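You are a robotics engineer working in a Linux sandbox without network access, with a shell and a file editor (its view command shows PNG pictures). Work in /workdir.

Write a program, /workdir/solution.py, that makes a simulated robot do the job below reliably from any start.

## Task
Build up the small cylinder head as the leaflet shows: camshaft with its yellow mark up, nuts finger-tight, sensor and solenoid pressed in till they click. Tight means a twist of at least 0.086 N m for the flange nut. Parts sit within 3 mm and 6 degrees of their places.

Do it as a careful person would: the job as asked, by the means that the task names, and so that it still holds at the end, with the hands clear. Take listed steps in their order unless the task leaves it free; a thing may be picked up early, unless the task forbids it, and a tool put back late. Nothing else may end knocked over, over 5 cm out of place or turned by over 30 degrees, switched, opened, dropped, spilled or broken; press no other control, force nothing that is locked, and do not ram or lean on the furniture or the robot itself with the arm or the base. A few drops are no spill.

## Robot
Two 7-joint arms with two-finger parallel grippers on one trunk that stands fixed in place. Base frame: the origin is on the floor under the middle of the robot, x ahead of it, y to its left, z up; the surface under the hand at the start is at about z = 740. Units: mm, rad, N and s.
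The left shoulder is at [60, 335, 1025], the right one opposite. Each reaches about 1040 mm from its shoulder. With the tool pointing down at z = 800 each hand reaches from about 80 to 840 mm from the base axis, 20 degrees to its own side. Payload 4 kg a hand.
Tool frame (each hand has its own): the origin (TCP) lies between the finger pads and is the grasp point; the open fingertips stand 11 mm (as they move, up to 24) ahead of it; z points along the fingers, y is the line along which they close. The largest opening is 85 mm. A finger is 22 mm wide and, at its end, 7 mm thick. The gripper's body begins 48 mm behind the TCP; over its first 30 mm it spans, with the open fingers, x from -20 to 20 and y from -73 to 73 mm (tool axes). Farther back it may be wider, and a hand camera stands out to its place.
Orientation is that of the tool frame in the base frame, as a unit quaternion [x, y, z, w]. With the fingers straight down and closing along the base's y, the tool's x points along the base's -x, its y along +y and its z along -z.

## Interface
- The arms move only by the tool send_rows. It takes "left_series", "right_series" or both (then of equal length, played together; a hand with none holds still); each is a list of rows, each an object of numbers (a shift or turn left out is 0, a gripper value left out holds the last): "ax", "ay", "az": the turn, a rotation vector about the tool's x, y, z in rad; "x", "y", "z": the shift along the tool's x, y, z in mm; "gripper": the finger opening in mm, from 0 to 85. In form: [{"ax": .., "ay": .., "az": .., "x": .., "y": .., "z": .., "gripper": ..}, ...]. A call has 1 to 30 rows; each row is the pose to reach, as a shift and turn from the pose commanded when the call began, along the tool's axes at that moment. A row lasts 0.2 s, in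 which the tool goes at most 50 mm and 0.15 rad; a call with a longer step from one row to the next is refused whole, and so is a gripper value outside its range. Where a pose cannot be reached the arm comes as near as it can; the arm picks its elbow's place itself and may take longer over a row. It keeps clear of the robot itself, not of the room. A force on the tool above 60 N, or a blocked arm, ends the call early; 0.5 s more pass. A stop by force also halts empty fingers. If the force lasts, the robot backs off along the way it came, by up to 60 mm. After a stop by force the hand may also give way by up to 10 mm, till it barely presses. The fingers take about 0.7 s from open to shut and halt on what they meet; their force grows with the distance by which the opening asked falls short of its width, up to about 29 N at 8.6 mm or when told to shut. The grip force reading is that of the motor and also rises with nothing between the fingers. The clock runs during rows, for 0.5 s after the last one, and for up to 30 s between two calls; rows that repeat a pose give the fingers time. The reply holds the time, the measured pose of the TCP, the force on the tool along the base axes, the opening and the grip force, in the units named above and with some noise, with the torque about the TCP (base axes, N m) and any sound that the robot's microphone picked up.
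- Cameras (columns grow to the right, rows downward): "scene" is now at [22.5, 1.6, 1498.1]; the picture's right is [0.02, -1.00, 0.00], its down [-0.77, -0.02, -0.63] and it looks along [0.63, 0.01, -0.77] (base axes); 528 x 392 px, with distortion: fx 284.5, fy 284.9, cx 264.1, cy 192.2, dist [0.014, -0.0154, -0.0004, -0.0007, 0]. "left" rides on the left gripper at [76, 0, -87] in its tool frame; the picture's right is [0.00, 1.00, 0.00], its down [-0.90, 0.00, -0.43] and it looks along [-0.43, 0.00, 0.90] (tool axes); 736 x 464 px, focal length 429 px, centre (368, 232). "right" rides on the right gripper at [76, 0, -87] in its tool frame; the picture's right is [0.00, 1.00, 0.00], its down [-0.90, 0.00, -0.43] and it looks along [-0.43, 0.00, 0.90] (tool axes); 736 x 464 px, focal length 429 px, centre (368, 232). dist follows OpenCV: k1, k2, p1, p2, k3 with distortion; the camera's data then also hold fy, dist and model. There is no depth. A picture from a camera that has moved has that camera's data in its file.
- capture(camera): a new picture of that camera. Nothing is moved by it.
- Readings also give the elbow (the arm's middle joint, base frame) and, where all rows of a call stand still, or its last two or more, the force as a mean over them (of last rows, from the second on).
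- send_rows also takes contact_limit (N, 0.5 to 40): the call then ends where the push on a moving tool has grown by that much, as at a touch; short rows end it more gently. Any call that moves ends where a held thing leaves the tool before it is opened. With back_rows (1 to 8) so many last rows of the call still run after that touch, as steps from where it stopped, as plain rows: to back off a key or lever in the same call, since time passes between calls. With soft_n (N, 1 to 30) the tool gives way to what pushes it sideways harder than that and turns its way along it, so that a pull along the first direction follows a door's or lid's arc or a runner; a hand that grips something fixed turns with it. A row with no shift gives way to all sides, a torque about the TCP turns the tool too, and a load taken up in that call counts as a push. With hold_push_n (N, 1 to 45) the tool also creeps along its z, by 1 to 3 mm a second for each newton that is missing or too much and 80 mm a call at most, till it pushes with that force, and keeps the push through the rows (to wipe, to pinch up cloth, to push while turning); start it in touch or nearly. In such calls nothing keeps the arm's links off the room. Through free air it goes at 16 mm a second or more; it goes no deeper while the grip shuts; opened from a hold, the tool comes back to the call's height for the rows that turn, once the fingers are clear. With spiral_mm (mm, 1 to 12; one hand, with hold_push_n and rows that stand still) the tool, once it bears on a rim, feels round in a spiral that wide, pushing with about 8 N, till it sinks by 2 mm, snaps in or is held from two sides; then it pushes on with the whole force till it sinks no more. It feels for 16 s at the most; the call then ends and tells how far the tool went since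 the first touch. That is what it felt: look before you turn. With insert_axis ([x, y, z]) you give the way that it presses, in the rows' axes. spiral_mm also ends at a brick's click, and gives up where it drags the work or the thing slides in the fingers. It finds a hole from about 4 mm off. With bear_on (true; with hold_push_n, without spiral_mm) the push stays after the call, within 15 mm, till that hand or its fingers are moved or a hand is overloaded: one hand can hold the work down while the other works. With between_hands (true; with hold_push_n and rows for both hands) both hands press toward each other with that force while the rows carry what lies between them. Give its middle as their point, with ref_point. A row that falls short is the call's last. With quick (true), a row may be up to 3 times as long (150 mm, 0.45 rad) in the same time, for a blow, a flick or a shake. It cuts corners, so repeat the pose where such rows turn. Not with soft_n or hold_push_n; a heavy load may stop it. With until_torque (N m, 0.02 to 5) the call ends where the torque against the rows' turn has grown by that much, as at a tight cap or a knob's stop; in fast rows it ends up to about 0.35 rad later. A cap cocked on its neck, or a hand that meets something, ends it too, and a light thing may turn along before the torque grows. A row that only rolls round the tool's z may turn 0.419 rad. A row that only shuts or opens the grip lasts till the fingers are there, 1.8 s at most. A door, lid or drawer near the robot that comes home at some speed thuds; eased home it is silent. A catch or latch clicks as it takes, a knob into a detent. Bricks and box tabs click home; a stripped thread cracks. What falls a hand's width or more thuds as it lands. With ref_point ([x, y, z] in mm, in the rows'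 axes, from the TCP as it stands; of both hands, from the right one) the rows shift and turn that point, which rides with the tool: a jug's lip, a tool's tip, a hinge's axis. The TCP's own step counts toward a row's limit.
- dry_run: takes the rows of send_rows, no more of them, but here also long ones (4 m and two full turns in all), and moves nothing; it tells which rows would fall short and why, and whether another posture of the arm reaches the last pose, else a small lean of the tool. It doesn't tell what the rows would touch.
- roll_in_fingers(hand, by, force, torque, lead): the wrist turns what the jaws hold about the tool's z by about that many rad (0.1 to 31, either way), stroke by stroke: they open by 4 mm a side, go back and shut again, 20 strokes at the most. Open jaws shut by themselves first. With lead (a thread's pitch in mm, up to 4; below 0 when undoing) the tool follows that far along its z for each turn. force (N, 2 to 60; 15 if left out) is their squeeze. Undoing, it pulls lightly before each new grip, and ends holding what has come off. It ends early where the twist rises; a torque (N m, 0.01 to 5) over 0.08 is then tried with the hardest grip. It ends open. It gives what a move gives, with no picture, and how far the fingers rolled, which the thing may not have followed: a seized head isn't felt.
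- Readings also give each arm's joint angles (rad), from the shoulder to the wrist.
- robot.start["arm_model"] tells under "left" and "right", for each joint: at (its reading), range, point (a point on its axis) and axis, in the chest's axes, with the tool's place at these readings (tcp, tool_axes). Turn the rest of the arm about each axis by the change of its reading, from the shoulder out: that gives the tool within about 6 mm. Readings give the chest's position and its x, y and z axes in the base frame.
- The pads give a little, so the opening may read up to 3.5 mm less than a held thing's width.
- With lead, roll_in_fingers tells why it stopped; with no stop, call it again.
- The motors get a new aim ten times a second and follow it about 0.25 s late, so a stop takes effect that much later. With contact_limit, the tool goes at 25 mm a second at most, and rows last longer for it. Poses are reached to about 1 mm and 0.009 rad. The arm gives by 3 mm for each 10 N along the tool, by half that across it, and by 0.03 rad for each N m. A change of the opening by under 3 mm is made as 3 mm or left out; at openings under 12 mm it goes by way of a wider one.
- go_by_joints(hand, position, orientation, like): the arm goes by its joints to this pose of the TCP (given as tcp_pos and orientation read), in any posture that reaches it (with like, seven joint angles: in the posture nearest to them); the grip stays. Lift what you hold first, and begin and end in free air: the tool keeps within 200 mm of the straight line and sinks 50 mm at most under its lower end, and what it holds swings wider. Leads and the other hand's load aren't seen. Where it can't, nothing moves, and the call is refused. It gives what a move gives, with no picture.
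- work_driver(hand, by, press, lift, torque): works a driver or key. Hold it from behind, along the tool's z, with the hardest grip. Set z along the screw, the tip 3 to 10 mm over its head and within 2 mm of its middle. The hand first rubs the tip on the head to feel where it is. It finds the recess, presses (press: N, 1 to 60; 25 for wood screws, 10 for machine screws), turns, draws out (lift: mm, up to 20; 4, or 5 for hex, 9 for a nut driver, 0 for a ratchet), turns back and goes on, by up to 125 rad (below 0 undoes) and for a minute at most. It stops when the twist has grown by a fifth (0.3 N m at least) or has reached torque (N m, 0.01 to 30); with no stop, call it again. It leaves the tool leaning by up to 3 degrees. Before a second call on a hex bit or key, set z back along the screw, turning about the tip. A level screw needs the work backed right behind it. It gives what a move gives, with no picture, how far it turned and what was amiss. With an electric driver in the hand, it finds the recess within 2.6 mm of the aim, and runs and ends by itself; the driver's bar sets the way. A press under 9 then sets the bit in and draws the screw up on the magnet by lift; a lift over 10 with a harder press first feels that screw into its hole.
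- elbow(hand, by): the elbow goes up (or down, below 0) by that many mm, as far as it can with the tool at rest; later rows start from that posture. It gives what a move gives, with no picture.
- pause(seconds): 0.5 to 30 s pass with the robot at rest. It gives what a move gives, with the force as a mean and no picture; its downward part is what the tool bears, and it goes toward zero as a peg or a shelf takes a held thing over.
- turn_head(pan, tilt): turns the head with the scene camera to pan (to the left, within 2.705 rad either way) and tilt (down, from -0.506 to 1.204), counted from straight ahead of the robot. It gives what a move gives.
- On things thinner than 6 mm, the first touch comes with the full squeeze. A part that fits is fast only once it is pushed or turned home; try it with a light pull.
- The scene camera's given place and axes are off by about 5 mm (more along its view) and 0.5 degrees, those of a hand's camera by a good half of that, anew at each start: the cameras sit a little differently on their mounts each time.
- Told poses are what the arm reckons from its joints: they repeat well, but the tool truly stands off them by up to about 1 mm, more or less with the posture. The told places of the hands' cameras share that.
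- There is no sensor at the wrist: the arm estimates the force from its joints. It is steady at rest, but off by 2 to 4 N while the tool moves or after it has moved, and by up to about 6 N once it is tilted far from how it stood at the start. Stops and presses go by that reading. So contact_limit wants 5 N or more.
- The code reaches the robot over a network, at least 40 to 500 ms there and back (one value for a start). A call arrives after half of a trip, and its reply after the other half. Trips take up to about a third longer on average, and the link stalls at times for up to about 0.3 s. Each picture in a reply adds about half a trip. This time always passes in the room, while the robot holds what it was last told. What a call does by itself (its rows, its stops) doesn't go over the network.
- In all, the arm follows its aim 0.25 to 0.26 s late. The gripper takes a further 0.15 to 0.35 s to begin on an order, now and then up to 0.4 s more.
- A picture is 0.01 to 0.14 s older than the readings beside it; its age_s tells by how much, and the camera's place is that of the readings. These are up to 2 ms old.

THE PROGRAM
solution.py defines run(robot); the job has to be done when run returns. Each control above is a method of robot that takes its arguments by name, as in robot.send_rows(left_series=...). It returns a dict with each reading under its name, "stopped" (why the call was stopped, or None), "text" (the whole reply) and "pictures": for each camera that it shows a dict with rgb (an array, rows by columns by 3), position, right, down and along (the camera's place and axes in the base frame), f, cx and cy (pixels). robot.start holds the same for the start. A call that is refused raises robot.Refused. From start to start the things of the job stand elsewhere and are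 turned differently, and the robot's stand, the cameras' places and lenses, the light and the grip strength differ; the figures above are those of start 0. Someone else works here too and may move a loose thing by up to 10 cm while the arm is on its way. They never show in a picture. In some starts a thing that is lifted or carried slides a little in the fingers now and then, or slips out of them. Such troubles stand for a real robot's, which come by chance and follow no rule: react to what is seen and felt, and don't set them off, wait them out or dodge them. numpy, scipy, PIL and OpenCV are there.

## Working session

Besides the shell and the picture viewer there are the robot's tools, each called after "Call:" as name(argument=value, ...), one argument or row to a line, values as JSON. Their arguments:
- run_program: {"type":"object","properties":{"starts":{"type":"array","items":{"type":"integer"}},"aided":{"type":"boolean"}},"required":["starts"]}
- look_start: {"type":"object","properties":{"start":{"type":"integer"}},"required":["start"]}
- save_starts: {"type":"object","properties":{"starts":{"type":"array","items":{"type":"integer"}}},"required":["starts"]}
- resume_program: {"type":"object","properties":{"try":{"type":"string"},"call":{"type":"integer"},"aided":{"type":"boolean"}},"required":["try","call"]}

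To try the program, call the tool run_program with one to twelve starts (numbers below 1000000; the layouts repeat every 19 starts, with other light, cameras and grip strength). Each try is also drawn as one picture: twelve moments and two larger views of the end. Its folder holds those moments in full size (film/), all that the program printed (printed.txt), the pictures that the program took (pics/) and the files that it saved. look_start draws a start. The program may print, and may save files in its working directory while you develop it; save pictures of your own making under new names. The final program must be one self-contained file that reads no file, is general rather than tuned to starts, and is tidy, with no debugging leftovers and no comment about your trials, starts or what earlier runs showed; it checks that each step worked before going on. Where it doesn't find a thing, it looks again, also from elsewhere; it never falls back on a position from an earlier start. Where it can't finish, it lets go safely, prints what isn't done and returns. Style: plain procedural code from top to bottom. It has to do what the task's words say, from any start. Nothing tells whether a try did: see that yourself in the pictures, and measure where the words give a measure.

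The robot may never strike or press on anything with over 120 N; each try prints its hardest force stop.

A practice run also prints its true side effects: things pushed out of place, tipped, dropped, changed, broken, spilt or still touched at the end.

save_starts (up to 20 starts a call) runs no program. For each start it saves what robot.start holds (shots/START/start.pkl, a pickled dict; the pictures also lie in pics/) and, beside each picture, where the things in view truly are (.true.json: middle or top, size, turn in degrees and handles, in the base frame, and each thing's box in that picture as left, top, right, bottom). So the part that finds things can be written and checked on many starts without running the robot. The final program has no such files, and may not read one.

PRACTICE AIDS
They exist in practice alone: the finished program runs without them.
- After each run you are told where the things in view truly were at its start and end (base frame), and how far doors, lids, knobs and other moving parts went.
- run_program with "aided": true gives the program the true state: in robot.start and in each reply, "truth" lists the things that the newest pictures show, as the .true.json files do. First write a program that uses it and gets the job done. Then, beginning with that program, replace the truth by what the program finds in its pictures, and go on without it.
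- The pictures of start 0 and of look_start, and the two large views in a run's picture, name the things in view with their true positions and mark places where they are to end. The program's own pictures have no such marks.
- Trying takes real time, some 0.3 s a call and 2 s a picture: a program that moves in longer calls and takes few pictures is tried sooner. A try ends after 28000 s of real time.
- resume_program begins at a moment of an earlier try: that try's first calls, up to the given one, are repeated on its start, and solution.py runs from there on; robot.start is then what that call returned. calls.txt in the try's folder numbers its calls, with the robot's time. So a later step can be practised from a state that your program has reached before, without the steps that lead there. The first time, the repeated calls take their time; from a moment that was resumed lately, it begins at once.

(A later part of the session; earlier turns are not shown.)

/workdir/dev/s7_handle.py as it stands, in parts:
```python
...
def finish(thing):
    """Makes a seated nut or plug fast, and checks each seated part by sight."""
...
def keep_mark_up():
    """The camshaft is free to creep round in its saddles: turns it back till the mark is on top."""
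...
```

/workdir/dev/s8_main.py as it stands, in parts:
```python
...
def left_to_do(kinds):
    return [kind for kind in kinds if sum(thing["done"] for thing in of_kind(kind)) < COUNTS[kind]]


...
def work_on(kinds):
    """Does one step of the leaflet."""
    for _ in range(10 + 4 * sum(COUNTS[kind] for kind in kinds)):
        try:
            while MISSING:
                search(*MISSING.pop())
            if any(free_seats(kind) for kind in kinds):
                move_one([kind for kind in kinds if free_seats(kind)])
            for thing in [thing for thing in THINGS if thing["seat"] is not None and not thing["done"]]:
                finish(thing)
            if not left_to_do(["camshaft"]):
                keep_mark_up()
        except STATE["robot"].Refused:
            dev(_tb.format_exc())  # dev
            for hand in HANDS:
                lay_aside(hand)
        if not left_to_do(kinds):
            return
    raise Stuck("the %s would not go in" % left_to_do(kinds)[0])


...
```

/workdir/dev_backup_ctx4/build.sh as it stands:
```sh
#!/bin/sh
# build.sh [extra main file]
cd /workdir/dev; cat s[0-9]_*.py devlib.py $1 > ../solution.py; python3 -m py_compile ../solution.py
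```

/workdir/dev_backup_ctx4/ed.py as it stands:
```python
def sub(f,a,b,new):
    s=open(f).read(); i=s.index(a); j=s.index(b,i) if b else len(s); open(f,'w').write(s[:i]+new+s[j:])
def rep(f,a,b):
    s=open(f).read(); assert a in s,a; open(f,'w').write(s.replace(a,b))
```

```bash
cd /workdir/dev; python3 - <<'E'
from ed import *
rep('s8_main.py','''                finish(thing)
            if not left_to_do(["camshaft"]):
                keep_mark_up()
''','''                finish(thing)
                if not left_to_do(["camshaft"]):
                    keep_mark_up()
''')
E
cat > rep.sh <<'E'
#!/bin/sh
# rep.sh runs/015_*
for d in "$@"; do echo "== $d"; grep -E "LOST|MISLAID|HUNT|STUCK|NOT |NO CLICK|Traceback|Error|GONE|SPIRAL|HIGH|DEVDROP|refused|thud|force stop|60 N" $d/log.txt | cut -c1-170; 
echo "  marks: $(grep MARK $d/log.txt | awk '{printf "%s/%s ", $4, $NF}')"
python3 - $d <<'P'
import sys,re,numpy as np
want={'tappet':[(x,14,70) for x in(-81,-29,29,81)],'camshaft':[(-15,14,99)],'cap':[(x,14,109) for x in(-55,55)],'nut':[(x,y,125) for x in(-55,55) for y in(-10,38)],'sensor':[(88,-43,89)],'solenoid':[(-5,-43,95)]}
T=open(sys.argv[1]+'/log.txt').read(); got=[(m[0],np.array(m[1].split(),float),float(m[2])) for m in re.findall(r'END (\w+) \[(.*?)\] (\S+)',T)]
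bad=[(k,p) for k in want for p in want[k] if not any(g[0]==k and np.linalg.norm(g[1]-p)<2.9 and g[2]<5 for g in got)]
print('  RESULT','OK' if not bad else bad,'tight',len(re.findall(r'\d +TIGHT',T)),'clicks',len(re.findall(r'\d +CLICK',T)),'camtilt',[g[2] for g in got if g[0]=='camshaft'])
P
done
E
chmod +x rep.sh; ./build.sh; cd ..; dev/rep.sh runs/014_start103; cat dev/s3_find.py dev/s3_hunt.py
```

```text
== runs/014_start103
 374.2 NOT TAKEN
 441.0 GONE cap [430.77 123.29 749.87]
  marks: -0.56/1 -0.56/1 -0.56/1 -0.53/1 -0.55/0 -5.73/5 0.24/1 1/2 2.1/3 -0.09/1 0.62/2 0.52/2 0.75/2 0.77/2 0.62/2 
  RESULT OK tight 4 clicks 2 camtilt [2.0]
# ---------------------------------------------------------------- finding the things

COUNTS = {"head": 1, "leaflet": 1, "stand": 1, "camshaft": 1, "solenoid": 1, "sensor": 1, "cap": 2, "tappet": 4, "nut": 4}
BY_SIZE = (("head",), ("leaflet",), ("stand",), ("camshaft",), ("solenoid", "sensor", "cap"), ("tappet",), ("nut",))
ON_REST = shift(z=45) @ turn(y=pi / 2) @ turn(z=pi)


def outline(length, width, corner, z, offset):
    """Points round a rounded rectangle, offset outwards."""
    points = rectangle(-length / 2, length / 2, -width / 2, width / 2, z, (length + width) / 14)[:, :3]
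    core = np.clip(points, [corner - length / 2, corner - width / 2, z], [length / 2 - corner, width / 2 - corner, z])
    return core + (points - core) / norm(points - core, axis=1, keepdims=True) * (corner + offset)


def lying(kind, pose, length, width, corner, z, turns):
    """One way for a thing to lie: its pose, and the patch that it then covers as seen from above."""
    margin = 2 + width / 16
    return {"kind": kind, "pose": pose, "z": z, "length": length, "width": width, "turns": turns,
            "yaws": [0.0] if length == width else np.arange(0, pi, pi / np.ceil(pi * length / 3 / margin)),
            "inside": np.vstack([outline(length, width, corner, z, -margin),
                                 outline(length - width / 2, width / 2, corner / 2, z, -margin / 2)]),
            "outside": outline(length, width, corner, z, 1 + margin)}


def lying_plug(kind):
    length = PLUG_LENGTH[kind]
    pose = shift(26 - length / 2, 0, 12.42) @ turn(y=pi / 2 + 1.1 / (length - 38)) @ shift(z=-26)
    return lying(kind, pose, length, 22, 11, 12, (0, pi))


def leaning_leaflet():
    def along_edges(margin):
        corners = np.array([(-210, 130), (-210, 0), (210, 0), (210, 130)]) + margin * np.array([(-1, 0), (-1, -1), (1, -1), (1, 0)])
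        points = chain([(*corner, 0) for corner in corners], 22)
        return np.stack([points[:, 0], points[:, 1] - 40, 1.08 * np.maximum(points[:, 1], 0)], 1)
    return {"kind": "leaflet", "pose": shift(y=-40), "z": 43, "length": 200, "width": 150, "turns": (0,),
            "yaws": np.arange(-0.85, 0.85, 0.07) - pi / 2, "inside": along_edges(-14), "outside": along_edges(14)}


WAYS = [lying("head", np.eye(4), 224, 132, 16, 63, (0, pi)), leaning_leaflet(),
        lying("stand", np.eye(4), 120, 50, 8, 6, (0,)), lying("camshaft", ON_REST, 170, 70, 10, 8, (0, pi)),
        lying_plug("solenoid"), lying_plug("sensor"), lying("cap", turn(z=pi / 2), 66, 18, 9, 19, (0,)),
        lying("tappet", np.eye(4), 30, 30, 15, 24, (0,)), lying("nut", np.eye(4), 17, 17, 8.5, 8, (0,))]


def usual_way(kind):
    return next(way["pose"] for way in WAYS if way["kind"] == kind)


def tints(shot):
    """Maps of what is not the red table, and of how blue, yellow and light it is beside the table."""
    if "thing" not in shot:
        red, green, blue = np.log(shot["colours"] + 12).transpose(2, 0, 1)
        redness = red - 2 * green + blue
        table = redness > min(0.12, np.percentile(redness, 95))
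        level = max(0.2, np.median(redness[table]))
        shot["yellow"], shot["light"] = (m - np.median(m[table]) for m in (green - blue, green))
        shot["blue"] = np.clip((blue - red - np.median((blue - red)[table]) - 0.5) / 0.15, 0, 1)
        shot["thing"] = np.clip((0.62 - redness / level) / 0.35, 0, 1) * (1 - shot["blue"])
        bare = cv2.morphologyEx(np.uint8(redness > 0.5 * level), cv2.MORPH_OPEN, np.ones((9, 9), np.uint8))
        _, labels, sizes, _ = cv2.connectedComponentsWithStats(bare)
        shot["bare"] = bare * (sizes[labels, cv2.CC_STAT_AREA] > 4000)
        shot["table"] = np.zeros_like(bare)
        if shot["bare"].any():
            cv2.fillConvexPoly(shot["table"], cv2.convexHull(cv2.findNonZero(np.uint8(shot["bare"]))), 1)
    return shot


def shown_at(shot, points, covered):
    pixels = project(shot, points)
    rows, columns = covered.shape
    return pixels, (pixels > 0).all(-1) & (pixels < [columns, rows]).all(-1) & (sample(covered, pixels) == 0)


def patches(way, shot, covered):
    """Where the picture shows a patch like this one, as poses on the table, the likeliest first."""
    strength = tints(shot)["blue" if way["kind"] == "stand" else "thing"]
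    scale = shot["f"] / (camera_of(shot)[2, 3] - TABLE - way["z"])
    stride = max(2, int(scale * (1 + way["width"] / 16)))
    around = cv2.blur(strength, (1 + int(0.9 * way["width"] * scale),) * 2)
    wider = cv2.blur(strength, (1 + int(2.2 * way["width"] * scale),) * 2)
    rows, columns = np.nonzero(((around > 0.45) & (wider < 0.9) & (shot["table"] > covered))[::stride, ::stride])
    if not len(rows):
        return []
    places = on_level(shot, np.stack([columns, rows], 1) * stride, TABLE + way["z"]) - [0, 0, way["z"]]
    contrasts = []
    for yaw in way["yaws"]:
        means = []
        for points in (way["inside"], way["outside"]):
            pixels, shown = shown_at(shot, places[:, None] + apply(turn(z=yaw), points), covered)
            means.append((sample(strength, pixels) * shown).sum(1) / np.maximum(shown.sum(1), 1))
            means[0] = means[0] * (shown.mean(1) > 0.6)
        contrasts.append(means[0] - means[1])
    best, yaws, found = np.max(contrasts, 0), np.array(way["yaws"])[np.argmax(contrasts, 0)], []
    while best.max() > (0.45 if way["length"] == way["width"] else 0.6) and len(found) < COUNTS[way["kind"]] + 2:
        k = best.argmax()
        found.append((shift(*places[k]) @ turn(z=yaws[k]), best[k]))
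        best[norm(places - places[k], axis=1) < way["width"]] = 0
    return found


def floor_at(point):
    """How high a part lies here: on the table, or on the plate of the stand or the rest."""
    for thing in of_kind("stand") + of_kind("rest"):
        plate = SHAPES[thing["kind"]]["solids"][0]
        if (np.abs(apply(inv(thing["pose"]), point)) < plate["half"])[:2].all():
            return 2 * plate["half"][2]
    return 0.0


def measure(kind, pose, shot, others, span):
    """Fits a loose thing to the picture, searching by span mm. Gives its pose and how well it fits."""
    form = SHAPES[kind]
    middle = shift(*apply(pose, form["middle"]))
    pose = max((slide(form, middle @ turn(z=a) @ inv(middle) @ pose, shot, span, others)
                for a in ((-0.06, -0.03, 0, 0.03, 0.06) if kind == "camshaft" else (0,))), key=lambda f: f[1])[0]
    tilt = 0.03 if kind in PLUG_LENGTH else 0.003
    turns = (-0.35, 0, 0.35) if kind == "nut" else (0,)
    return max((fit(form, pose @ turn(z=a), [shot], (4, 4, 0.7, tilt, tilt, 0.15), others) for a in turns), key=lambda f: f[1])


def streaks(pose, shots):
    """How uneven a tappet's top end looks: the closed end is an even mirror (under 1), the open one is not."""
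    face = {**SHAPES["tappet"], "edges": np.vstack([ring(24, radius) for radius in (3, 6, 9)]), "outlined": []}
    for shot in sorted(shots, key=lambda shot: angle_between(camera_of(shot)[:3, 3] - pose[:3, 3], pose[:3, 2])):
        points = apply(pose, visible_edges(face, pose, shot, of_kind("head"))[:, :3])
        if len(points) > len(face["edges"]) / 2:
            slopes, colours = (sample(shot[name], project(shot, points)) for name in ("slopes", "colours"))
            return np.median(norm(slopes[..., 1], axis=1) / (colours[:, 1] + 12)) / 0.038
    return 1.0


def yellowness(points, shot):
    return sample(tints(shot)["yellow"], project(shot, points)).mean()


def looks_like(kind, pose, shot):
    """Tells apart what the edges don't: the two plugs, and the ends of a tappet."""
    if kind in PLUG_LENGTH or kind == "cap":
        points = apply(pose, line([0, -12, 20], [0, 12, 20])[:, :3] if kind == "cap" else ring(35, 6)[:, :3])
        dark = sample(tints(shot)["light"], project(shot, points)).mean() < 0.15
        return (yellowness(points, shot) > 0.05) == (kind == "solenoid") and (dark or kind != "sensor")
    return kind != "tappet" or streaks(pose, [shot]) < 1


def centre_of(thing):
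    return apply(thing["pose"], SHAPES[thing["kind"]]["middle"])


def cover(covered, shot, thing):
    """Marks the thing's pixels as explained, but for plates on which other parts may lie."""
    solids = SHAPES[thing["kind"]]["solids"][thing["kind"] in ("stand", "rest"):]
    covered |= cv2.dilate(silhouette(shot, solids, thing["pose"]), None)


def guesses(way, shot, covered):
    """The things that may lie in this way where the picture is not yet explained."""
    kind, found = way["kind"], []
    for place, contrast in patches(way, shot, covered):
        if not sample(covered, project(shot, place[:3, 3] + [0, 0, way["z"]])):
            place = shift(z=floor_at(place[:3, 3]) * (way["width"] < 40)) @ place
            pose, score = max((measure(kind, place @ turn(z=a) @ way["pose"], shot, of_kind("head") + of_kind("leaflet"),
                                       3 + way["length"] / 14) for a in way["turns"]), key=lambda f: f[1])
            if score * contrast > (0.3 if way["length"] == way["width"] else 0.22) and looks_like(kind, pose, shot):
                found.append(new_thing(kind, pose, score * contrast))
    return found


def detect(shot, kinds, covered):
    """Notes the things of these kinds that the picture shows: large ones first, and of like size the clearest."""
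    for group in BY_SIZE:
        found = [thing for way in WAYS if way["kind"] in set(group) & set(kinds) for thing in guesses(way, shot, covered)]
        room = dict(COUNTS)
        for thing in sorted(found, key=lambda thing: -thing["score"]):
            if room[thing["kind"]] and not sample(covered, project(shot, centre_of(thing))):
                room[thing["kind"]] -= 1
                forget(of_kind({"stand": "stand", "camshaft": "rest"}.get(thing["kind"])))
                THINGS.append(thing)
                cover(covered, shot, thing)
                if thing["kind"] == "camshaft":
                    THINGS.append(new_thing("rest", thing["pose"] @ inv(ON_REST), thing["score"]))
                    covered |= silhouette(shot, SHAPES["rest"]["solids"], THINGS[-1]["pose"])


def in_view(thing, shot):
    return shown_at(shot, apply(thing["pose"], SHAPES[thing["kind"]]["corners"]), shot["covered"])[1].mean() > 0.9


def note_things(shot, kinds):
    """Brings the list of things up to date with a picture from above."""
    stale = [thing for kind in kinds for thing in loose(kind) if not thing["fallen"] and in_view(thing, shot)]
    forget(stale)
    covered = shot["covered"].copy()
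    for thing in placed():
        cover(covered, shot, thing)
    detect(shot, kinds, covered)
    for thing in stale:
        kind, pose = thing["kind"], thing["pose"]
        if not sample(covered, project(shot, centre_of(thing))) and len(of_kind(kind)) < COUNTS[kind]:
            if measure(kind, pose, shot, placed(), 3)[1] > 0.45:
                THINGS.append(thing)
    pixels, shown = shown_at(shot, TABLE_GRID, shot["covered"])
    BARE[shown] = sample(tints(shot)["bare"], pixels[shown]) > 0
    dev("   things", *["%s%s%.2f" % (t["kind"][:3], _f(np.round(centre_of(t)[:2])), t["score"]) for t in placed() if t["seat"] is None and t["kind"] in kinds and in_view(t, shot)])  # dev


def strays(shot, kind):
    """Places on the table where something of about this part's size shows that no known thing explains."""
    covered = shot["covered"].copy()
    for thing in placed():
        covered |= silhouette(shot, SHAPES[thing["kind"]]["solids"][thing["kind"] == "stand":], thing["pose"])
    odd = (tints(shot)["thing"] > 0.5) & (cv2.erode(np.uint8(shot["table"] > covered), np.ones((7, 7), np.uint8)) > 0)
    length, places = np.ptp(SHAPES[kind]["corners"], axis=0).max(), []
    odd = cv2.morphologyEx(cv2.morphologyEx(np.uint8(odd), cv2.MORPH_CLOSE, None), cv2.MORPH_OPEN, None)
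    for blob in cv2.findContours(odd, cv2.RETR_EXTERNAL, cv2.CHAIN_APPROX_SIMPLE)[0]:
        middle, size, _ = cv2.minAreaRect(np.float32(on_level(shot, blob[:, 0], TABLE + 12)[:, :2]))
        if 0.3 * length < max(size) < 1.5 * length + 10 and min(size) > 4:
            places.append((abs(max(size) - length), np.array([*middle, TABLE + 12])))
    return [place for _, place in sorted(places, key=lambda p: p[0])]


# ---------------------------------------------------------------- finding a part that lies anyhow

def new_edges(shot):
    """For each of twelve directions, how clearly each pixel shows an edge that no known thing explains."""
    if "new edges" not in shot:
        strengths = norm(shot["slopes"], axis=2)
        across, down = np.take_along_axis(shot["slopes"], strengths.argmax(2)[..., None, None], 3)[..., 0].transpose(2, 0, 1)
        directions = np.arange(12)[:, None, None] * pi / 12
        maps = np.clip(strengths.max(2) / 10 - 0.15, 0, 1) * np.maximum(np.cos(2 * (np.arctan2(down, across) - directions)), 0) ** 3
        maps = np.float32(maps * (1 - shot["covered"]))
        for thing in placed():
            edges = visible_edges(SHAPES[thing["kind"]], thing["pose"], shot, placed(thing))
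            _, pixels, normals = in_picture(edges, thing["pose"], shot)
            for pixel, normal, direction in zip(pixels, normals, direction_of(normals)):
                ends = [np.round(pixel + side * normal[::-1] * [-1, 1]).astype(int).tolist() for side in (-3, 3)]
                for near in range(direction - 2, direction + 3):
                    cv2.line(maps[near % 12], *ends, 0, 3)
        shot["new edges"] = maps
    return shot["new edges"]


def direction_of(normals):
    return np.round(np.arctan2(normals[:, 1], normals[:, 0]) * 12 / pi).astype(int) % 12


def edge_answers(maps, edges, pose, offsets, shot):
    """How well the maps bear these edges out, for the pose shifted by each of the offsets."""
    points, _, normals = in_picture(edges, pose, shot)
    x, y, depth = np.float32(offsets @ camera_of(shot)[:3, :3]).T[:, :, None] + np.float32(points).T[:, None]
    scale, (rows, columns) = np.float32(shot["f"]) / depth, maps.shape[1:]
    column, row = (np.clip(v * scale + np.float32(c + 0.5), 0, n - 1).astype(np.int32)
                   for v, c, n in zip((x, y), shot["centre"], (columns, rows)))
    return maps.ravel()[row * columns + column + np.int32(direction_of(normals) * rows * columns)].mean(1)


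def attitudes(kind):
    """All the ways in which such a part may be turned, in steps that move its ends by a few mm."""
    step, lowest = {"nut": (0.4, 0), "tappet": (0.26, 0), "cap": (0.17, 0.7), "camshaft": (0.045, 1.3)}.get(kind, (0.16, 0))
    highest = pi / 2 if kind in ("tappet", "cap") else pi - lowest
    axes = [turn(z=yaw) @ turn(y=tilt) for tilt in np.linspace(lowest, highest, 1 + 2 * round((highest - lowest) / step / 2))
            for yaw in np.linspace(0, 2 * pi, 1 + int(2 * pi * np.sin(tilt) / step), endpoint=False)]
    rolls = {"cap": [turn(z=a) @ turn(x=pi / 2) for a in np.arange(12) * pi / 6], "nut": [turn(z=a) for a in np.arange(3) * pi / 9]}
    return [axis @ roll for axis in axes for roll in rolls.get(kind, [np.eye(4)])]


def places_near(point, radius, form):
    """Where the middle of such a shape may lie near the point: on the table, in the head or on top of things."""
    half = form["corners"].max(0) - form["middle"]
    steps = np.arange(-radius, radius + 1, 3.0)
    places = shifts(steps + point[0], steps + point[1], np.arange(half.min(), 145, 3.0) + TABLE)[:, :3, 3]
    heights = height_map(placed())
    floor = cv2.morphologyEx(np.minimum(heights, TUB_FLOOR), cv2.MORPH_OPEN, np.ones((55, 55), np.uint8))
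    top = cv2.dilate(heights, np.ones((int(2 * half.max()),) * 2, np.uint8))
    low, high = (TABLE + sample(m, places[:, :2] - MAP_CORNER) for m in (floor, top))
    return places[(norm(places[:, :2] - point[:2], axis=1) <= radius) & (places[:, 2] > low + half.min() - 2)
                  & (places[:, 2] < high + min(half.max(), 1.3 * half.min()) + 2)]


def borne_out(form, pose, shots):
    """Fits the shape; gives its pose and how well the pictures show it, by edges that nothing else explains."""
    pose, score = fit(form, pose, shots, (3, 3, 3, 0.2, 0.2, 0.2), placed(), reaches=(5, 4, 3, 2, 2))
    fresh, count, whole = 0.0, 0, 0
    for shot in shots:
        edges = visible_edges(form, pose, shot, placed())
        if len(edges):
            fresh += len(edges) * edge_answers(new_edges(shot), edges, pose, np.zeros((1, 3)), shot)[0]
        count, whole = count + len(edges), whole + len(visible_edges(form, pose, shot))
    return pose, np.sqrt(score * fresh / max(count, 0.55 * whole, 1))


def hunt(kind, shots, point, radius):
    """Tries every pose near the point on pictures from several sides; gives the best one and how well it fits."""
    form = SHAPES[kind]
    places = places_near(point, radius, form)
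    middle, tries = places.mean(0), []
    spread = [np.stack([cv2.blur(cv2.dilate(m, None), (3, 3)) for m in new_edges(shot)]) for shot in shots]
    for attitude in attitudes(kind):
        pose, answers = shift(*middle) @ attitude @ shift(*-form["middle"]), np.zeros(len(places))
        for shot, maps in zip(shots, spread):
            edges = visible_edges(form, pose, shot)
            if len(edges):
                answers += edge_answers(maps, edges[::1 + len(edges) // 60], pose, places - middle, shot)
        tries.append((answers.max(), shift(*(places[answers.argmax()] - middle)) @ pose))
    fits = [borne_out(form, pose, shots) for _, pose in sorted(tries, key=lambda t: -t[0])[:32]]
    STATE["fits"] = fits  # dev
    pose, score = max(fits, key=lambda f: f[1])
    return brought_to_rest(kind, right_way_round(kind, pose, shots)), score


def mark_roll(shot, pose):
    """By how much the yellow mark stands turned about the camshaft, or None where it doesn't show."""
    angles = np.arange(-pi, pi, 0.005)
    outwards = np.stack([np.cos(angles), np.sin(angles), 0 * angles], 1)
    points = apply(pose, 21 * outwards + np.multiply.outer([-126, -124, -122], [0, 0, 1])[:, None])
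    towards = camera_of(shot)[:3, 3] - points[1]
    pixels, shown = shown_at(shot, points, shot["covered"])
    shown = shown.all(0) & ((towards * (outwards @ pose[:3, :3].T)).sum(1) > 0.3 * norm(towards, axis=1))
    if shown.sum() < 300:
        return None
    yellow = cv2.remap(tints(shot)["yellow"], np.float32(pixels[:, shown]), None, cv2.INTER_LINEAR).mean(0)
    plain, full = np.median(yellow), np.sort(yellow)[-25]
    weights = np.clip(2 * (yellow - plain) / max(full - plain, 0.01) - 0.5, 0, 1)
    return heading(weights @ outwards[shown]) if full > plain + 0.15 else None


def right_way_round(kind, pose, shots):
    """Settles what the edges leave open: which end of a tappet is closed, and where the camshaft's mark is."""
    if kind == "tappet":
        return min((pose, pose @ shift(z=24) @ turn(x=pi)), key=lambda option: streaks(option, shots))
    if kind == "camshaft":
        rolls = [roll for roll in (mark_roll(shot, pose) for shot in shots) if roll is not None]
        return pose @ turn(z=heading([np.cos(rolls).sum(), np.sin(rolls).sum()]))
    return pose


def brought_to_rest(kind, pose):
    """Sets a part that stands about upright quite upright, and one that about touches a floor onto it."""
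    form = SHAPES[kind]
    if abs(pose[2, 2]) > 0.997:
        middle = shift(*apply(pose, form["middle"]))
        pose = middle @ turn(*cross(pose[:3, 2] * np.sign(pose[2, 2]), [0, 0, 1])) @ inv(middle) @ pose
    lowest = apply(pose, form["points"])[:, 2].min() - TABLE
    above = min((lowest - floor for floor in (floor_at(pose[:3, 3]), TUB_FLOOR)), key=abs)
    return shift(z=-above) @ pose if -5 < above < 1.5 else pose
```

Call:
run_program(
  starts=[100,101,102,107,206,104,105,106,110,112,113,114],
  aided=true,
)

```text
start 100: the program ran to its end; ended at 1734 s after 581 calls; force stops 0; side effects: none; picture: runs/015_start100/film.png
truly, at the start (base frame, mm): small cylinder head middle [542.0, 146.0, 804.0], turned -110.0 degrees; bucket tappet middle [458.0, -189.0, 752.0], turned 170.0 degrees; bucket tappet middle [359.0, -17.0, 752.0], turned 79.0 degrees; bucket tappet middle [298.0, -297.0, 752.0], turned 124.0 degrees; bucket tappet middle [418.0, -57.0, 752.0], turned 132.0 degrees; short camshaft middle [578.0, 416.0, 785.0], turned -88.0 degrees; camshaft bearing cap middle [347.0, 177.0, 750.0], turned 131.0 degrees; camshaft bearing cap middle [384.0, 413.0, 750.0], turned 129.0 degrees; flange nut middle [562.0, -84.0, 746.0], turned -107.0 degrees; flange nut middle [406.0, 183.0, 746.0], turned -162.0 degrees; flange nut middle [390.0, -304.0, 746.0], turned -121.0 degrees; flange nut middle [423.0, -5.0, 746.0], turned -97.0 degrees; cam sensor middle [395.0, -139.0, 752.0], turned 57.0 degrees; oil solenoid middle [326.0, -215.0, 752.0], turned 65.0 degrees; sensor stand middle [530.0, -168.0, 755.0], turned -94.0 degrees; leaflet middle [797.0, 45.0, 849.0], turned -90.0 degrees
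truly, at the end (base frame, mm): small cylinder head middle [542.0, 146.0, 804.0], turned -110.0 degrees; bucket tappet middle [545.0, 114.0, 810.0], turned 53.0 degrees; bucket tappet middle [566.0, 168.0, 810.0], turned 172.0 degrees; short camshaft middle [561.0, 155.0, 839.0], turned -110.0 degrees; camshaft bearing cap middle [536.0, 89.0, 849.0], turned -110.0 degrees; camshaft bearing cap middle [574.0, 192.0, 849.0], turned 70.0 degrees; flange nut middle [514.0, 98.0, 865.0], turned -122.0 degrees; flange nut middle [552.0, 201.0, 865.0], turned 178.0 degrees; flange nut middle [559.0, 81.0, 865.0], turned -137.0 degrees; flange nut middle [597.0, 184.0, 865.0], turned -107.0 degrees; cam sensor middle [471.0, 79.0, 829.0], turned -146.0 degrees; oil solenoid middle [504.0, 166.0, 835.0], turned -159.0 degrees; camshaft rest middle [577.0, 401.0, 763.0], turned -88.0 degrees
The cylinder head is built up.

start 101: the program ran to its end; ended at 3112 s after 1023 calls; force stops 0; side effects: none; picture: runs/015_start101/film.png
truly, at the start (base frame, mm): small cylinder head middle [495.0, 105.0, 804.0], turned 96.0 degrees; bucket tappet middle [376.0, 202.0, 752.0], turned 92.0 degrees; bucket tappet middle [444.0, -269.0, 752.0], turned 164.0 degrees; bucket tappet middle [469.0, -436.0, 752.0], turned -163.0 degrees; bucket tappet middle [469.0, -199.0, 752.0], turned -51.0 degrees; short camshaft middle [511.0, 417.0, 785.0], turned -82.0 degrees; camshaft bearing cap middle [391.0, 290.0, 750.0], turned 123.0 degrees; camshaft bearing cap middle [369.0, 454.0, 750.0], turned -61.0 degrees; flange nut middle [586.0, 218.0, 746.0], turned 69.0 degrees; flange nut middle [390.0, -296.0, 746.0], turned 72.0 degrees; flange nut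 middle [369.0, 6.0, 746.0], turned -172.0 degrees; flange nut middle [446.0, -129.0, 746.0], turned 55.0 degrees; cam sensor middle [359.0, 120.0, 752.0], turned 15.0 degrees; oil solenoid middle [696.0, -302.0, 752.0], turned -62.0 degrees; sensor stand middle [601.0, -214.0, 755.0], turned -117.0 degrees; leaflet middle [767.0, 105.0, 849.0], turned -84.0 degrees
truly, at the end (base frame, mm): small cylinder head middle [495.0, 105.0, 804.0], turned 96.0 degrees; bucket tappet middle [491.0, 23.0, 810.0], turned -7.0 degrees; bucket tappet middle [485.0, 75.0, 810.0], turned 158.0 degrees; bucket tappet middle [478.0, 132.0, 810.0], turned -90.0 degrees; bucket tappet middle [472.0, 184.0, 810.0], turned -60.0 degrees; short camshaft middle [483.0, 89.0, 839.0], turned 96.0 degrees; camshaft bearing cap middle [476.0, 158.0, 849.0], turned 96.0 degrees; camshaft bearing cap middle [488.0, 49.0, 849.0], turned -84.0 degrees; flange nut middle [451.0, 156.0, 865.0], turned 54.0 degrees; flange nut middle [464.0, 46.0, 865.0], turned 55.0 degrees; flange nut middle [512.0, 52.0, 865.0], turned 176.0 degrees; flange nut middle [499.0, 161.0, 865.0], turned 57.0 degrees; cam sensor middle [528.0, 197.0, 829.0], turned 41.0 degrees; oil solenoid middle [539.0, 105.0, 835.0], turned 78.0 degrees; camshaft rest middle [512.0, 402.0, 763.0], turned -82.0 degrees
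The cylinder head is built up.

start 102: the program ran to its end; ended at 2022 s after 636 calls; force stops 0; side effects: none; picture: runs/015_start102/film.png
truly, at the start (base frame, mm): small cylinder head middle [569.0, 74.0, 804.0], turned -117.0 degrees; bucket tappet middle [498.0, -135.0, 752.0], turned 104.0 degrees; bucket tappet middle [439.0, 109.0, 752.0], turned 11.0 degrees; bucket tappet middle [685.0, -286.0, 752.0], turned -149.0 degrees; bucket tappet middle [425.0, -149.0, 752.0], turned -88.0 degrees; short camshaft middle [757.0, 350.0, 785.0], turned -91.0 degrees; camshaft bearing cap middle [520.0, 360.0, 750.0], turned 165.0 degrees; camshaft bearing cap middle [616.0, 346.0, 750.0], turned 148.0 degrees; flange nut middle [362.0, -78.0, 746.0], turned 57.0 degrees; flange nut middle [421.0, -236.0, 746.0], turned -103.0 degrees; flange nut middle [529.0, -353.0, 746.0], turned 15.0 degrees; flange nut middle [689.0, -110.0, 746.0], turned -106.0 degrees; cam sensor middle [472.0, -320.0, 752.0], turned -167.0 degrees; oil solenoid middle [715.0, 24.0, 752.0], turned -11.0 degrees; sensor stand middle [600.0, -194.0, 755.0], turned -103.0 degrees
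truly, at the end (base frame, mm): small cylinder head middle [569.0, 73.0, 804.0], turned -117.0 degrees; bucket tappet middle [595.0, 93.0, 810.0], turned 76.0 degrees; bucket tappet middle [568.0, 41.0, 810.0], turned 4.0 degrees; bucket tappet middle [545.0, -5.0, 810.0], turned -43.0 degrees; short camshaft middle [588.0, 80.0, 839.0], turned -117.0 degrees; camshaft bearing cap middle [607.0, 116.0, 849.0], turned -117.0 degrees; camshaft bearing cap middle [557.0, 18.0, 849.0], turned 63.0 degrees; flange nut middle [585.0, 127.0, 865.0], turned 51.0 degrees; flange nut middle [535.0, 29.0, 865.0], turned -114.0 degrees; flange nut middle [578.0, 7.0, 865.0], turned 9.0 degrees; flange nut middle [628.0, 105.0, 865.0], turned -99.0 degrees; cam sensor middle [491.0, 15.0, 829.0], turned -167.0 degrees; oil solenoid middle [533.0, 97.0, 835.0], turned 148.0 degrees
The cylinder head is built up.

start 107: the program ran to its end; ended at 2096 s after 716 calls; force stops 0; side effects: none; picture: runs/015_start107/film.png
truly, at the start (base frame, mm): small cylinder head middle [613.0, 90.0, 804.0], turned 80.0 degrees; bucket tappet middle [481.0, -166.0, 752.0], turned -120.0 degrees; bucket tappet middle [364.0, -88.0, 752.0], turned 116.0 degrees; bucket tappet middle [595.0, -300.0, 752.0], turned -115.0 degrees; bucket tappet middle [449.0, -83.0, 752.0], turned -11.0 degrees; short camshaft middle [721.0, 417.0, 785.0], turned -103.0 degrees; camshaft bearing cap middle [685.0, 255.0, 750.0], turned -106.0 degrees; camshaft bearing cap middle [537.0, 406.0, 750.0], turned 13.0 degrees; flange nut middle [648.0, -80.0, 746.0], turned 92.0 degrees; flange nut middle [527.0, 171.0, 746.0], turned 170.0 degrees; flange nut middle [420.0,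 -182.0, 746.0], turned 109.0 degrees; cam sensor middle [399.0, 17.0, 752.0], turned 124.0 degrees; oil solenoid middle [490.0, 114.0, 752.0], turned 53.0 degrees; sensor stand middle [577.0, -156.0, 755.0], turned -104.0 degrees; camshaft rest middle [717.0, 402.0, 763.0], turned -103.0 degrees
truly, at the end (base frame, mm): small cylinder head middle [613.0, 90.0, 804.0], turned 80.0 degrees; bucket tappet middle [585.0, 12.0, 810.0], turned 47.0 degrees; bucket tappet middle [605.0, 120.0, 810.0], turned 54.0 degrees; short camshaft middle [597.0, 78.0, 839.0], turned 80.0 degrees; camshaft bearing cap middle [609.0, 146.0, 849.0], turned -101.0 degrees; camshaft bearing cap middle [590.0, 38.0, 849.0], turned 80.0 degrees; flange nut middle [633.0, 142.0, 865.0], turned 82.0 degrees; flange nut middle [586.0, 151.0, 865.0], turned 157.0 degrees; flange nut middle [566.0, 42.0, 865.0], turned 98.0 degrees; flange nut middle [613.0, 34.0, 865.0], turned -22.0 degrees; cam sensor middle [671.0, 169.0, 829.0], turned 68.0 degrees; oil solenoid middle [655.0, 77.0, 835.0], turned 70.0 degrees
The cylinder head is built up.

start 206: the program ran to its end; ended at 2244 s after 766 calls; force stops 0; side effects: none; picture: runs/015_start206/film.png
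truly, at the start (base frame, mm): small cylinder head middle [533.0, -32.0, 804.0], turned -78.0 degrees; bucket tappet middle [419.0, -12.0, 752.0], turned -177.0 degrees; bucket tappet middle [727.0, -297.0, 752.0], turned -84.0 degrees; bucket tappet middle [541.0, -315.0, 752.0], turned 43.0 degrees; bucket tappet middle [446.0, -362.0, 752.0], turned -140.0 degrees; short camshaft middle [449.0, 294.0, 785.0], turned -90.0 degrees; camshaft bearing cap middle [676.0, 354.0, 750.0], turned 136.0 degrees; camshaft bearing cap middle [595.0, 159.0, 750.0], turned -142.0 degrees; flange nut middle [714.0, -206.0, 746.0], turned 97.0 degrees; flange nut middle [435.0, -317.0, 746.0], turned -144.0 degrees; flange nut middle [664.0, -100.0, 746.0], turned -9.0 degrees; flange nut middle [695.0, -422.0, 746.0], turned 97.0 degrees; cam sensor middle [530.0, -224.0, 752.0], turned -10.0 degrees; oil solenoid middle [481.0, -234.0, 752.0], turned 111.0 degrees; camshaft rest middle [449.0, 279.0, 763.0], turned -90.0 degrees; sensor stand middle [648.0, -284.0, 755.0], turned -83.0 degrees
truly, at the end (base frame, mm): small cylinder head middle [533.0, -32.0, 804.0], turned -78.0 degrees; bucket tappet middle [530.0, 50.0, 810.0], turned -87.0 degrees; bucket tappet middle [541.0, -1.0, 810.0], turned 100.0 degrees; short camshaft middle [544.0, -14.0, 839.0], turned -78.0 degrees; camshaft bearing cap middle [535.0, 24.0, 849.0], turned 102.0 degrees; camshaft bearing cap middle [558.0, -83.0, 849.0], turned 102.0 degrees; flange nut middle [512.0, 20.0, 865.0], turned 76.0 degrees; flange nut middle [559.0, 30.0, 865.0], turned 89.0 degrees; cam sensor middle [509.0, -127.0, 829.0], turned -172.0 degrees; oil solenoid middle [490.0, -36.0, 835.0], turned 166.0 degrees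; camshaft rest middle [448.0, 279.0, 763.0], turned -90.0 degrees
The cylinder head is built up.

start 104: the program ran to its end; ended at 2262 s after 743 calls; force stops 0; side effects: none; picture: runs/015_start104/film.png
truly, at the start (base frame, mm): small cylinder head middle [502.0, 241.0, 804.0], turned 99.0 degrees; bucket tappet middle [534.0, 4.0, 752.0], turned -175.0 degrees; bucket tappet middle [810.0, -7.0, 752.0], turned 71.0 degrees; bucket tappet middle [787.0, -255.0, 752.0], turned -2.0 degrees; bucket tappet middle [682.0, -222.0, 752.0], turned -133.0 degrees; short camshaft middle [647.0, 342.0, 785.0], turned -90.0 degrees; camshaft bearing cap middle [698.0, 196.0, 750.0], turned 129.0 degrees; camshaft bearing cap middle [453.0, 400.0, 750.0], turned -74.0 degrees; flange nut middle [650.0, 132.0, 746.0], turned 68.0 degrees; flange nut middle [606.0, 23.0, 746.0], turned 155.0 degrees; flange nut middle [554.0, -90.0, 746.0], turned 79.0 degrees; flange nut middle [493.0, -94.0, 746.0], turned -157.0 degrees; cam sensor middle [544.0, -223.0, 752.0], turned 122.0 degrees; oil solenoid middle [574.0, -135.0, 752.0], turned 105.0 degrees; camshaft rest middle [647.0, 327.0, 763.0], turned -90.0 degrees; sensor stand middle [738.0, -126.0, 755.0], turned -75.0 degrees
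truly, at the end (base frame, mm): small cylinder head middle [502.0, 241.0, 804.0], turned 100.0 degrees; bucket tappet middle [502.0, 159.0, 810.0], turned -149.0 degrees; bucket tappet middle [475.0, 318.0, 810.0], turned 116.0 degrees; bucket tappet middle [483.0, 267.0, 810.0], turned -39.0 degrees; bucket tappet middle [493.0, 210.0, 810.0], turned -93.0 degrees; short camshaft middle [491.0, 224.0, 839.0], turned 100.0 degrees; camshaft bearing cap middle [498.0, 184.0, 849.0], turned 100.0 degrees; camshaft bearing cap middle [479.0, 293.0, 849.0], turned -80.0 degrees; flange nut middle [474.0, 180.0, 865.0], turned 58.0 degrees; flange nut middle [521.0, 188.0, 865.0], turned 134.0 degrees; flange nut middle [503.0, 297.0, 865.0], turned 72.0 degrees; flange nut middle [455.0, 289.0, 865.0], turned -168.0 degrees; cam sensor middle [530.0, 335.0, 829.0], turned 44.0 degrees; oil solenoid middle [545.0, 243.0, 835.0], turned -38.0 degrees
The cylinder head is built up.

start 105: the program ran to its end; ended at 2086 s after 654 calls; force stops 0; side effects: none; picture: runs/015_start105/film.png
truly, at the start (base frame, mm): small cylinder head middle [556.0, 127.0, 804.0], turned 177.0 degrees; bucket tappet middle [544.0, -166.0, 752.0], turned 127.0 degrees; bucket tappet middle [791.0, -140.0, 752.0], turned 169.0 degrees; bucket tappet middle [702.0, -126.0, 752.0], turned -9.0 degrees; bucket tappet middle [453.0, -86.0, 752.0], turned 150.0 degrees; short camshaft middle [605.0, 454.0, 785.0], turned -82.0 degrees; camshaft bearing cap middle [561.0, 255.0, 750.0], turned 90.0 degrees; camshaft bearing cap middle [467.0, 376.0, 750.0], turned -175.0 degrees; flange nut middle [553.0, -258.0, 746.0], turned 47.0 degrees; flange nut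 middle [504.0, 1.0, 746.0], turned 129.0 degrees; flange nut middle [374.0, -200.0, 746.0], turned 52.0 degrees; flange nut middle [357.0, -97.0, 746.0], turned -171.0 degrees; cam sensor middle [418.0, -277.0, 752.0], turned -160.0 degrees; oil solenoid middle [573.0, -91.0, 752.0], turned -148.0 degrees; sensor stand middle [618.0, -156.0, 755.0], turned -90.0 degrees; camshaft rest middle [608.0, 439.0, 763.0], turned -82.0 degrees
truly, at the end (base frame, mm): small cylinder head middle [555.0, 127.0, 804.0], turned 178.0 degrees; bucket tappet middle [526.0, 114.0, 810.0], turned 80.0 degrees; bucket tappet middle [474.0, 116.0, 810.0], turned -85.0 degrees; short camshaft middle [569.0, 112.0, 839.0], turned 178.0 degrees; camshaft bearing cap middle [500.0, 115.0, 849.0], turned 178.0 degrees; camshaft bearing cap middle [609.0, 110.0, 849.0], turned 177.0 degrees; flange nut middle [501.0, 139.0, 865.0], turned 29.0 degrees; flange nut middle [611.0, 134.0, 865.0], turned 125.0 degrees; flange nut middle [499.0, 91.0, 865.0], turned 46.0 degrees; flange nut middle [609.0, 86.0, 865.0], turned -179.0 degrees; cam sensor middle [469.0, 173.0, 829.0], turned 20.0 degrees; oil solenoid middle [562.0, 169.0, 835.0], turned 69.0 degrees; camshaft rest middle [607.0, 439.0, 763.0], turned -82.0 degrees
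The cylinder head is built up.

start 106: the program ran to its end; ended at 1655 s after 585 calls; force stops 0; side effects: none; picture: runs/015_start106/film.png
truly, at the start (base frame, mm): small cylinder head middle [495.0, -17.0, 804.0], turned -80.0 degrees; bucket tappet middle [353.0, 184.0, 752.0], turned 160.0 degrees; bucket tappet middle [536.0, -350.0, 752.0], turned -90.0 degrees; bucket tappet middle [625.0, -262.0, 752.0], turned 31.0 degrees; bucket tappet middle [464.0, -407.0, 752.0], turned -46.0 degrees; short camshaft middle [405.0, 339.0, 785.0], turned -119.0 degrees; camshaft bearing cap middle [356.0, 51.0, 750.0], turned 29.0 degrees; camshaft bearing cap middle [586.0, 157.0, 750.0], turned 96.0 degrees; flange nut middle [487.0, -306.0, 746.0], turned 155.0 degrees; flange nut middle [405.0, -337.0, 746.0], turned 47.0 degrees; flange nut middle [431.0, -266.0, 746.0], turned -147.0 degrees; flange nut middle [586.0, -422.0, 746.0], turned 77.0 degrees; cam sensor middle [304.0, -100.0, 752.0], turned 110.0 degrees; oil solenoid middle [511.0, -514.0, 752.0], turned -24.0 degrees; sensor stand middle [560.0, -243.0, 755.0], turned -86.0 degrees; camshaft rest middle [398.0, 326.0, 763.0], turned -119.0 degrees
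truly, at the end (base frame, mm): small cylinder head middle [496.0, -18.0, 804.0], turned -80.0 degrees; bucket tappet middle [496.0, 65.0, 810.0], turned -129.0 degrees; bucket tappet middle [515.0, -44.0, 810.0], turned -35.0 degrees; bucket tappet middle [505.0, 13.0, 810.0], turned 71.0 degrees; short camshaft middle [507.0, -1.0, 839.0], turned -80.0 degrees; camshaft bearing cap middle [519.0, -69.0, 849.0], turned 100.0 degrees; camshaft bearing cap middle [500.0, 38.0, 849.0], turned 100.0 degrees; flange nut middle [477.0, 35.0, 865.0], turned -151.0 degrees; flange nut middle [524.0, 43.0, 865.0], turned 57.0 degrees; cam sensor middle [469.0, -112.0, 829.0], turned -148.0 degrees; oil solenoid middle [453.0, -20.0, 835.0], turned -121.0 degrees; camshaft rest middle [397.0, 326.0, 763.0], turned -118.0 degrees
The cylinder head is built up.

start 110: the program ran to its end; ended at 1807 s after 639 calls; force stops 0; side effects: none; picture: runs/015_start110/film.png
truly, at the start (base frame, mm): small cylinder head middle [474.0, 125.0, 804.0], turned 85.0 degrees; bucket tappet middle [330.0, -106.0, 752.0], turned -52.0 degrees; bucket tappet middle [367.0, 144.0, 752.0], turned -94.0 degrees; bucket tappet middle [349.0, -306.0, 752.0], turned 124.0 degrees; bucket tappet middle [460.0, -171.0, 752.0], turned 84.0 degrees; short camshaft middle [409.0, 417.0, 785.0], turned -106.0 degrees; camshaft bearing cap middle [284.0, 337.0, 750.0], turned 25.0 degrees; camshaft bearing cap middle [662.0, 344.0, 750.0], turned -176.0 degrees; flange nut middle [471.0, -261.0, 746.0], turned 72.0 degrees; flange nut middle [443.0, -113.0, 746.0], turned 21.0 degrees; flange nut middle [584.0, -313.0, 746.0], turned -154.0 degrees; flange nut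 middle [581.0, -157.0, 746.0], turned -127.0 degrees; cam sensor middle [389.0, -34.0, 752.0], turned 103.0 degrees; oil solenoid middle [584.0, -37.0, 752.0], turned 12.0 degrees; sensor stand middle [520.0, -174.0, 755.0], turned -91.0 degrees; camshaft rest middle [405.0, 403.0, 763.0], turned -106.0 degrees
truly, at the end (base frame, mm): small cylinder head middle [475.0, 125.0, 804.0], turned 85.0 degrees; bucket tappet middle [463.0, 155.0, 810.0], turned -133.0 degrees; bucket tappet middle [458.0, 97.0, 810.0], turned -120.0 degrees; bucket tappet middle [468.0, 207.0, 810.0], turned 148.0 degrees; bucket tappet middle [454.0, 45.0, 810.0], turned 140.0 degrees; short camshaft middle [460.0, 112.0, 839.0], turned 85.0 degrees; camshaft bearing cap middle [466.0, 180.0, 849.0], turned 85.0 degrees; camshaft bearing cap middle [456.0, 71.0, 849.0], turned 85.0 degrees; flange nut middle [442.0, 183.0, 865.0], turned 58.0 degrees; flange nut middle [490.0, 179.0, 865.0], turned 14.0 degrees; flange nut middle [432.0, 74.0, 865.0], turned -167.0 degrees; flange nut middle [480.0, 69.0, 865.0], turned -135.0 degrees; cam sensor middle [526.0, 209.0, 829.0], turned 65.0 degrees; oil solenoid middle [517.0, 116.0, 835.0], turned 72.0 degrees; camshaft rest middle [405.0, 403.0, 763.0], turned -106.0 degrees
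The cylinder head is built up.

start 112: the program ran to its end; ended at 2104 s after 722 calls; force stops 0; side effects: none; picture: runs/015_start112/film.png
truly, at the start (base frame, mm): small cylinder head middle [545.0, 65.0, 804.0], turned -92.0 degrees; bucket tappet middle [649.0, 0.0, 752.0], turned 74.0 degrees; bucket tappet middle [392.0, 130.0, 752.0], turned -75.0 degrees; bucket tappet middle [358.0, -251.0, 752.0], turned -141.0 degrees; bucket tappet middle [566.0, -436.0, 752.0], turned -23.0 degrees; short camshaft middle [619.0, 376.0, 785.0], turned -93.0 degrees; camshaft bearing cap middle [498.0, 248.0, 750.0], turned 7.0 degrees; camshaft bearing cap middle [548.0, 449.0, 750.0], turned -173.0 degrees; flange nut middle [431.0, 19.0, 746.0], turned -84.0 degrees; flange nut middle [504.0, -97.0, 746.0], turned 130.0 degrees; flange nut middle [637.0, -46.0, 746.0], turned 111.0 degrees; flange nut middle [358.0, -202.0, 746.0], turned -49.0 degrees; cam sensor middle [598.0, -188.0, 758.0], turned -92.0 degrees; oil solenoid middle [483.0, -261.0, 752.0], turned -78.0 degrees; sensor stand middle [611.0, -185.0, 755.0], turned -98.0 degrees; camshaft rest middle [619.0, 361.0, 763.0], turned -93.0 degrees
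truly, at the end (base frame, mm): small cylinder head middle [545.0, 65.0, 804.0], turned -92.0 degrees; bucket tappet middle [562.0, 146.0, 810.0], turned -33.0 degrees; bucket tappet middle [561.0, 94.0, 810.0], turned -80.0 degrees; bucket tappet middle [557.0, -16.0, 810.0], turned -23.0 degrees; bucket tappet middle [559.0, 36.0, 810.0], turned 51.0 degrees; short camshaft middle [560.0, 80.0, 839.0], turned -92.0 degrees; camshaft bearing cap middle [557.0, 10.0, 849.0], turned 88.0 degrees; camshaft bearing cap middle [561.0, 120.0, 849.0], turned 88.0 degrees; flange nut middle [582.0, 9.0, 865.0], turned -135.0 degrees; flange nut middle [537.0, 121.0, 865.0], turned 121.0 degrees; flange nut middle [585.0, 119.0, 865.0], turned 77.0 degrees; flange nut middle [534.0, 11.0, 865.0], turned -60.0 degrees; cam sensor middle [499.0, -21.0, 829.0], turned 168.0 degrees; oil solenoid middle [503.0, 72.0, 835.0], turned 173.0 degrees; camshaft rest middle [618.0, 361.0, 763.0], turned -92.0 degrees
The cylinder head is built up.

start 113: the program ran to its end; ended at 1980 s after 639 calls; force stops 0; side effects: none; picture: runs/015_start113/film.png
truly, at the start (base frame, mm): small cylinder head middle [566.0, 85.0, 804.0], turned 77.0 degrees; bucket tappet middle [563.0, -155.0, 752.0], turned -150.0 degrees; bucket tappet middle [503.0, -178.0, 752.0], turned 71.0 degrees; bucket tappet middle [505.0, -377.0, 752.0], turned 129.0 degrees; bucket tappet middle [673.0, -324.0, 752.0], turned -147.0 degrees; short camshaft middle [614.0, 381.0, 785.0], turned -82.0 degrees; camshaft bearing cap middle [489.0, 327.0, 750.0], turned -94.0 degrees; camshaft bearing cap middle [501.0, 465.0, 750.0], turned 34.0 degrees; flange nut middle [619.0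, -96.0, 746.0], turned 32.0 degrees; flange nut middle [636.0, -132.0, 746.0], turned -69.0 degrees; flange nut middle [525.0, -88.0, 746.0], turned 124.0 degrees; flange nut middle [836.0, -284.0, 746.0], turned -51.0 degrees; cam sensor middle [709.0, 161.0, 752.0], turned -74.0 degrees; oil solenoid middle [527.0, -290.0, 752.0], turned -6.0 degrees; camshaft rest middle [616.0, 366.0, 763.0], turned -82.0 degrees; sensor stand middle [711.0, -198.0, 755.0], turned -82.0 degrees
truly, at the end (base frame, mm): small cylinder head middle [566.0, 85.0, 804.0], turned 77.0 degrees; bucket tappet middle [559.0, 116.0, 810.0], turned 89.0 degrees; bucket tappet middle [534.0, 9.0, 810.0], turned -100.0 degrees; short camshaft middle [549.0, 74.0, 839.0], turned 77.0 degrees; camshaft bearing cap middle [540.0, 34.0, 849.0], turned -104.0 degrees; camshaft bearing cap middle [564.0, 142.0, 849.0], turned 77.0 degrees; flange nut middle [563.0, 29.0, 865.0], turned -117.0 degrees; flange nut middle [516.0, 40.0, 865.0], turned -130.0 degrees; flange nut middle [588.0, 136.0, 865.0], turned -9.0 degrees; cam sensor middle [709.0, 161.0, 752.0], turned -74.0 degrees; oil solenoid middle [527.0, -290.0, 752.0], turned -6.0 degrees; camshaft rest middle [615.0, 366.0, 763.0], turned -82.0 degrees
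Stopped: there is no way to take the nut. Not done: nut, solenoid, sensor.

start 114: the program ran to its end; ended at 2117 s after 753 calls; force stops 0; side effects: none; picture: runs/015_start114/film.png
truly, at the start (base frame, mm): small cylinder head middle [582.0, 38.0, 804.0], turned 1.0 degrees; bucket tappet middle [604.0, -207.0, 752.0], turned -79.0 degrees; bucket tappet middle [508.0, -107.0, 752.0], turned -90.0 degrees; bucket tappet middle [559.0, -481.0, 752.0], turned -10.0 degrees; bucket tappet middle [449.0, -309.0, 752.0], turned -23.0 degrees; short camshaft middle [730.0, 272.0, 785.0], turned -99.0 degrees; camshaft bearing cap middle [609.0, 449.0, 750.0], turned 16.0 degrees; camshaft bearing cap middle [598.0, 325.0, 750.0], turned 151.0 degrees; flange nut middle [744.0, -150.0, 746.0], turned -52.0 degrees; flange nut middle [524.0, -268.0, 746.0], turned -171.0 degrees; flange nut middle [559.0, -178.0, 746.0], turned -172.0 degrees; flange nut middle [436.0, -177.0, 746.0], turned 21.0 degrees; cam sensor middle [813.0, -236.0, 752.0], turned 34.0 degrees; oil solenoid middle [572.0, -103.0, 752.0], turned -152.0 degrees; sensor stand middle [660.0, -241.0, 755.0], turned -99.0 degrees; camshaft rest middle [728.0, 257.0, 763.0], turned -99.0 degrees
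truly, at the end (base frame, mm): small cylinder head middle [583.0, 38.0, 804.0], turned 1.0 degrees; short camshaft middle [567.0, 52.0, 839.0], turned 1.0 degrees; camshaft bearing cap middle [527.0, 51.0, 849.0], turned 3.0 degrees; camshaft bearing cap middle [637.0, 53.0, 849.0], turned -179.0 degrees; flange nut middle [637.0, 77.0, 865.0], turned -57.0 degrees; flange nut middle [638.0, 29.0, 865.0], turned 2.0 degrees; flange nut middle [527.0, 75.0, 865.0], turned 168.0 degrees; flange nut middle [528.0, 27.0, 865.0], turned 4.0 degrees; cam sensor middle [671.0, -4.0, 829.0], turned -127.0 degrees; oil solenoid middle [578.0, -5.0, 835.0], turned -92.0 degrees
The cylinder head is built up.
```

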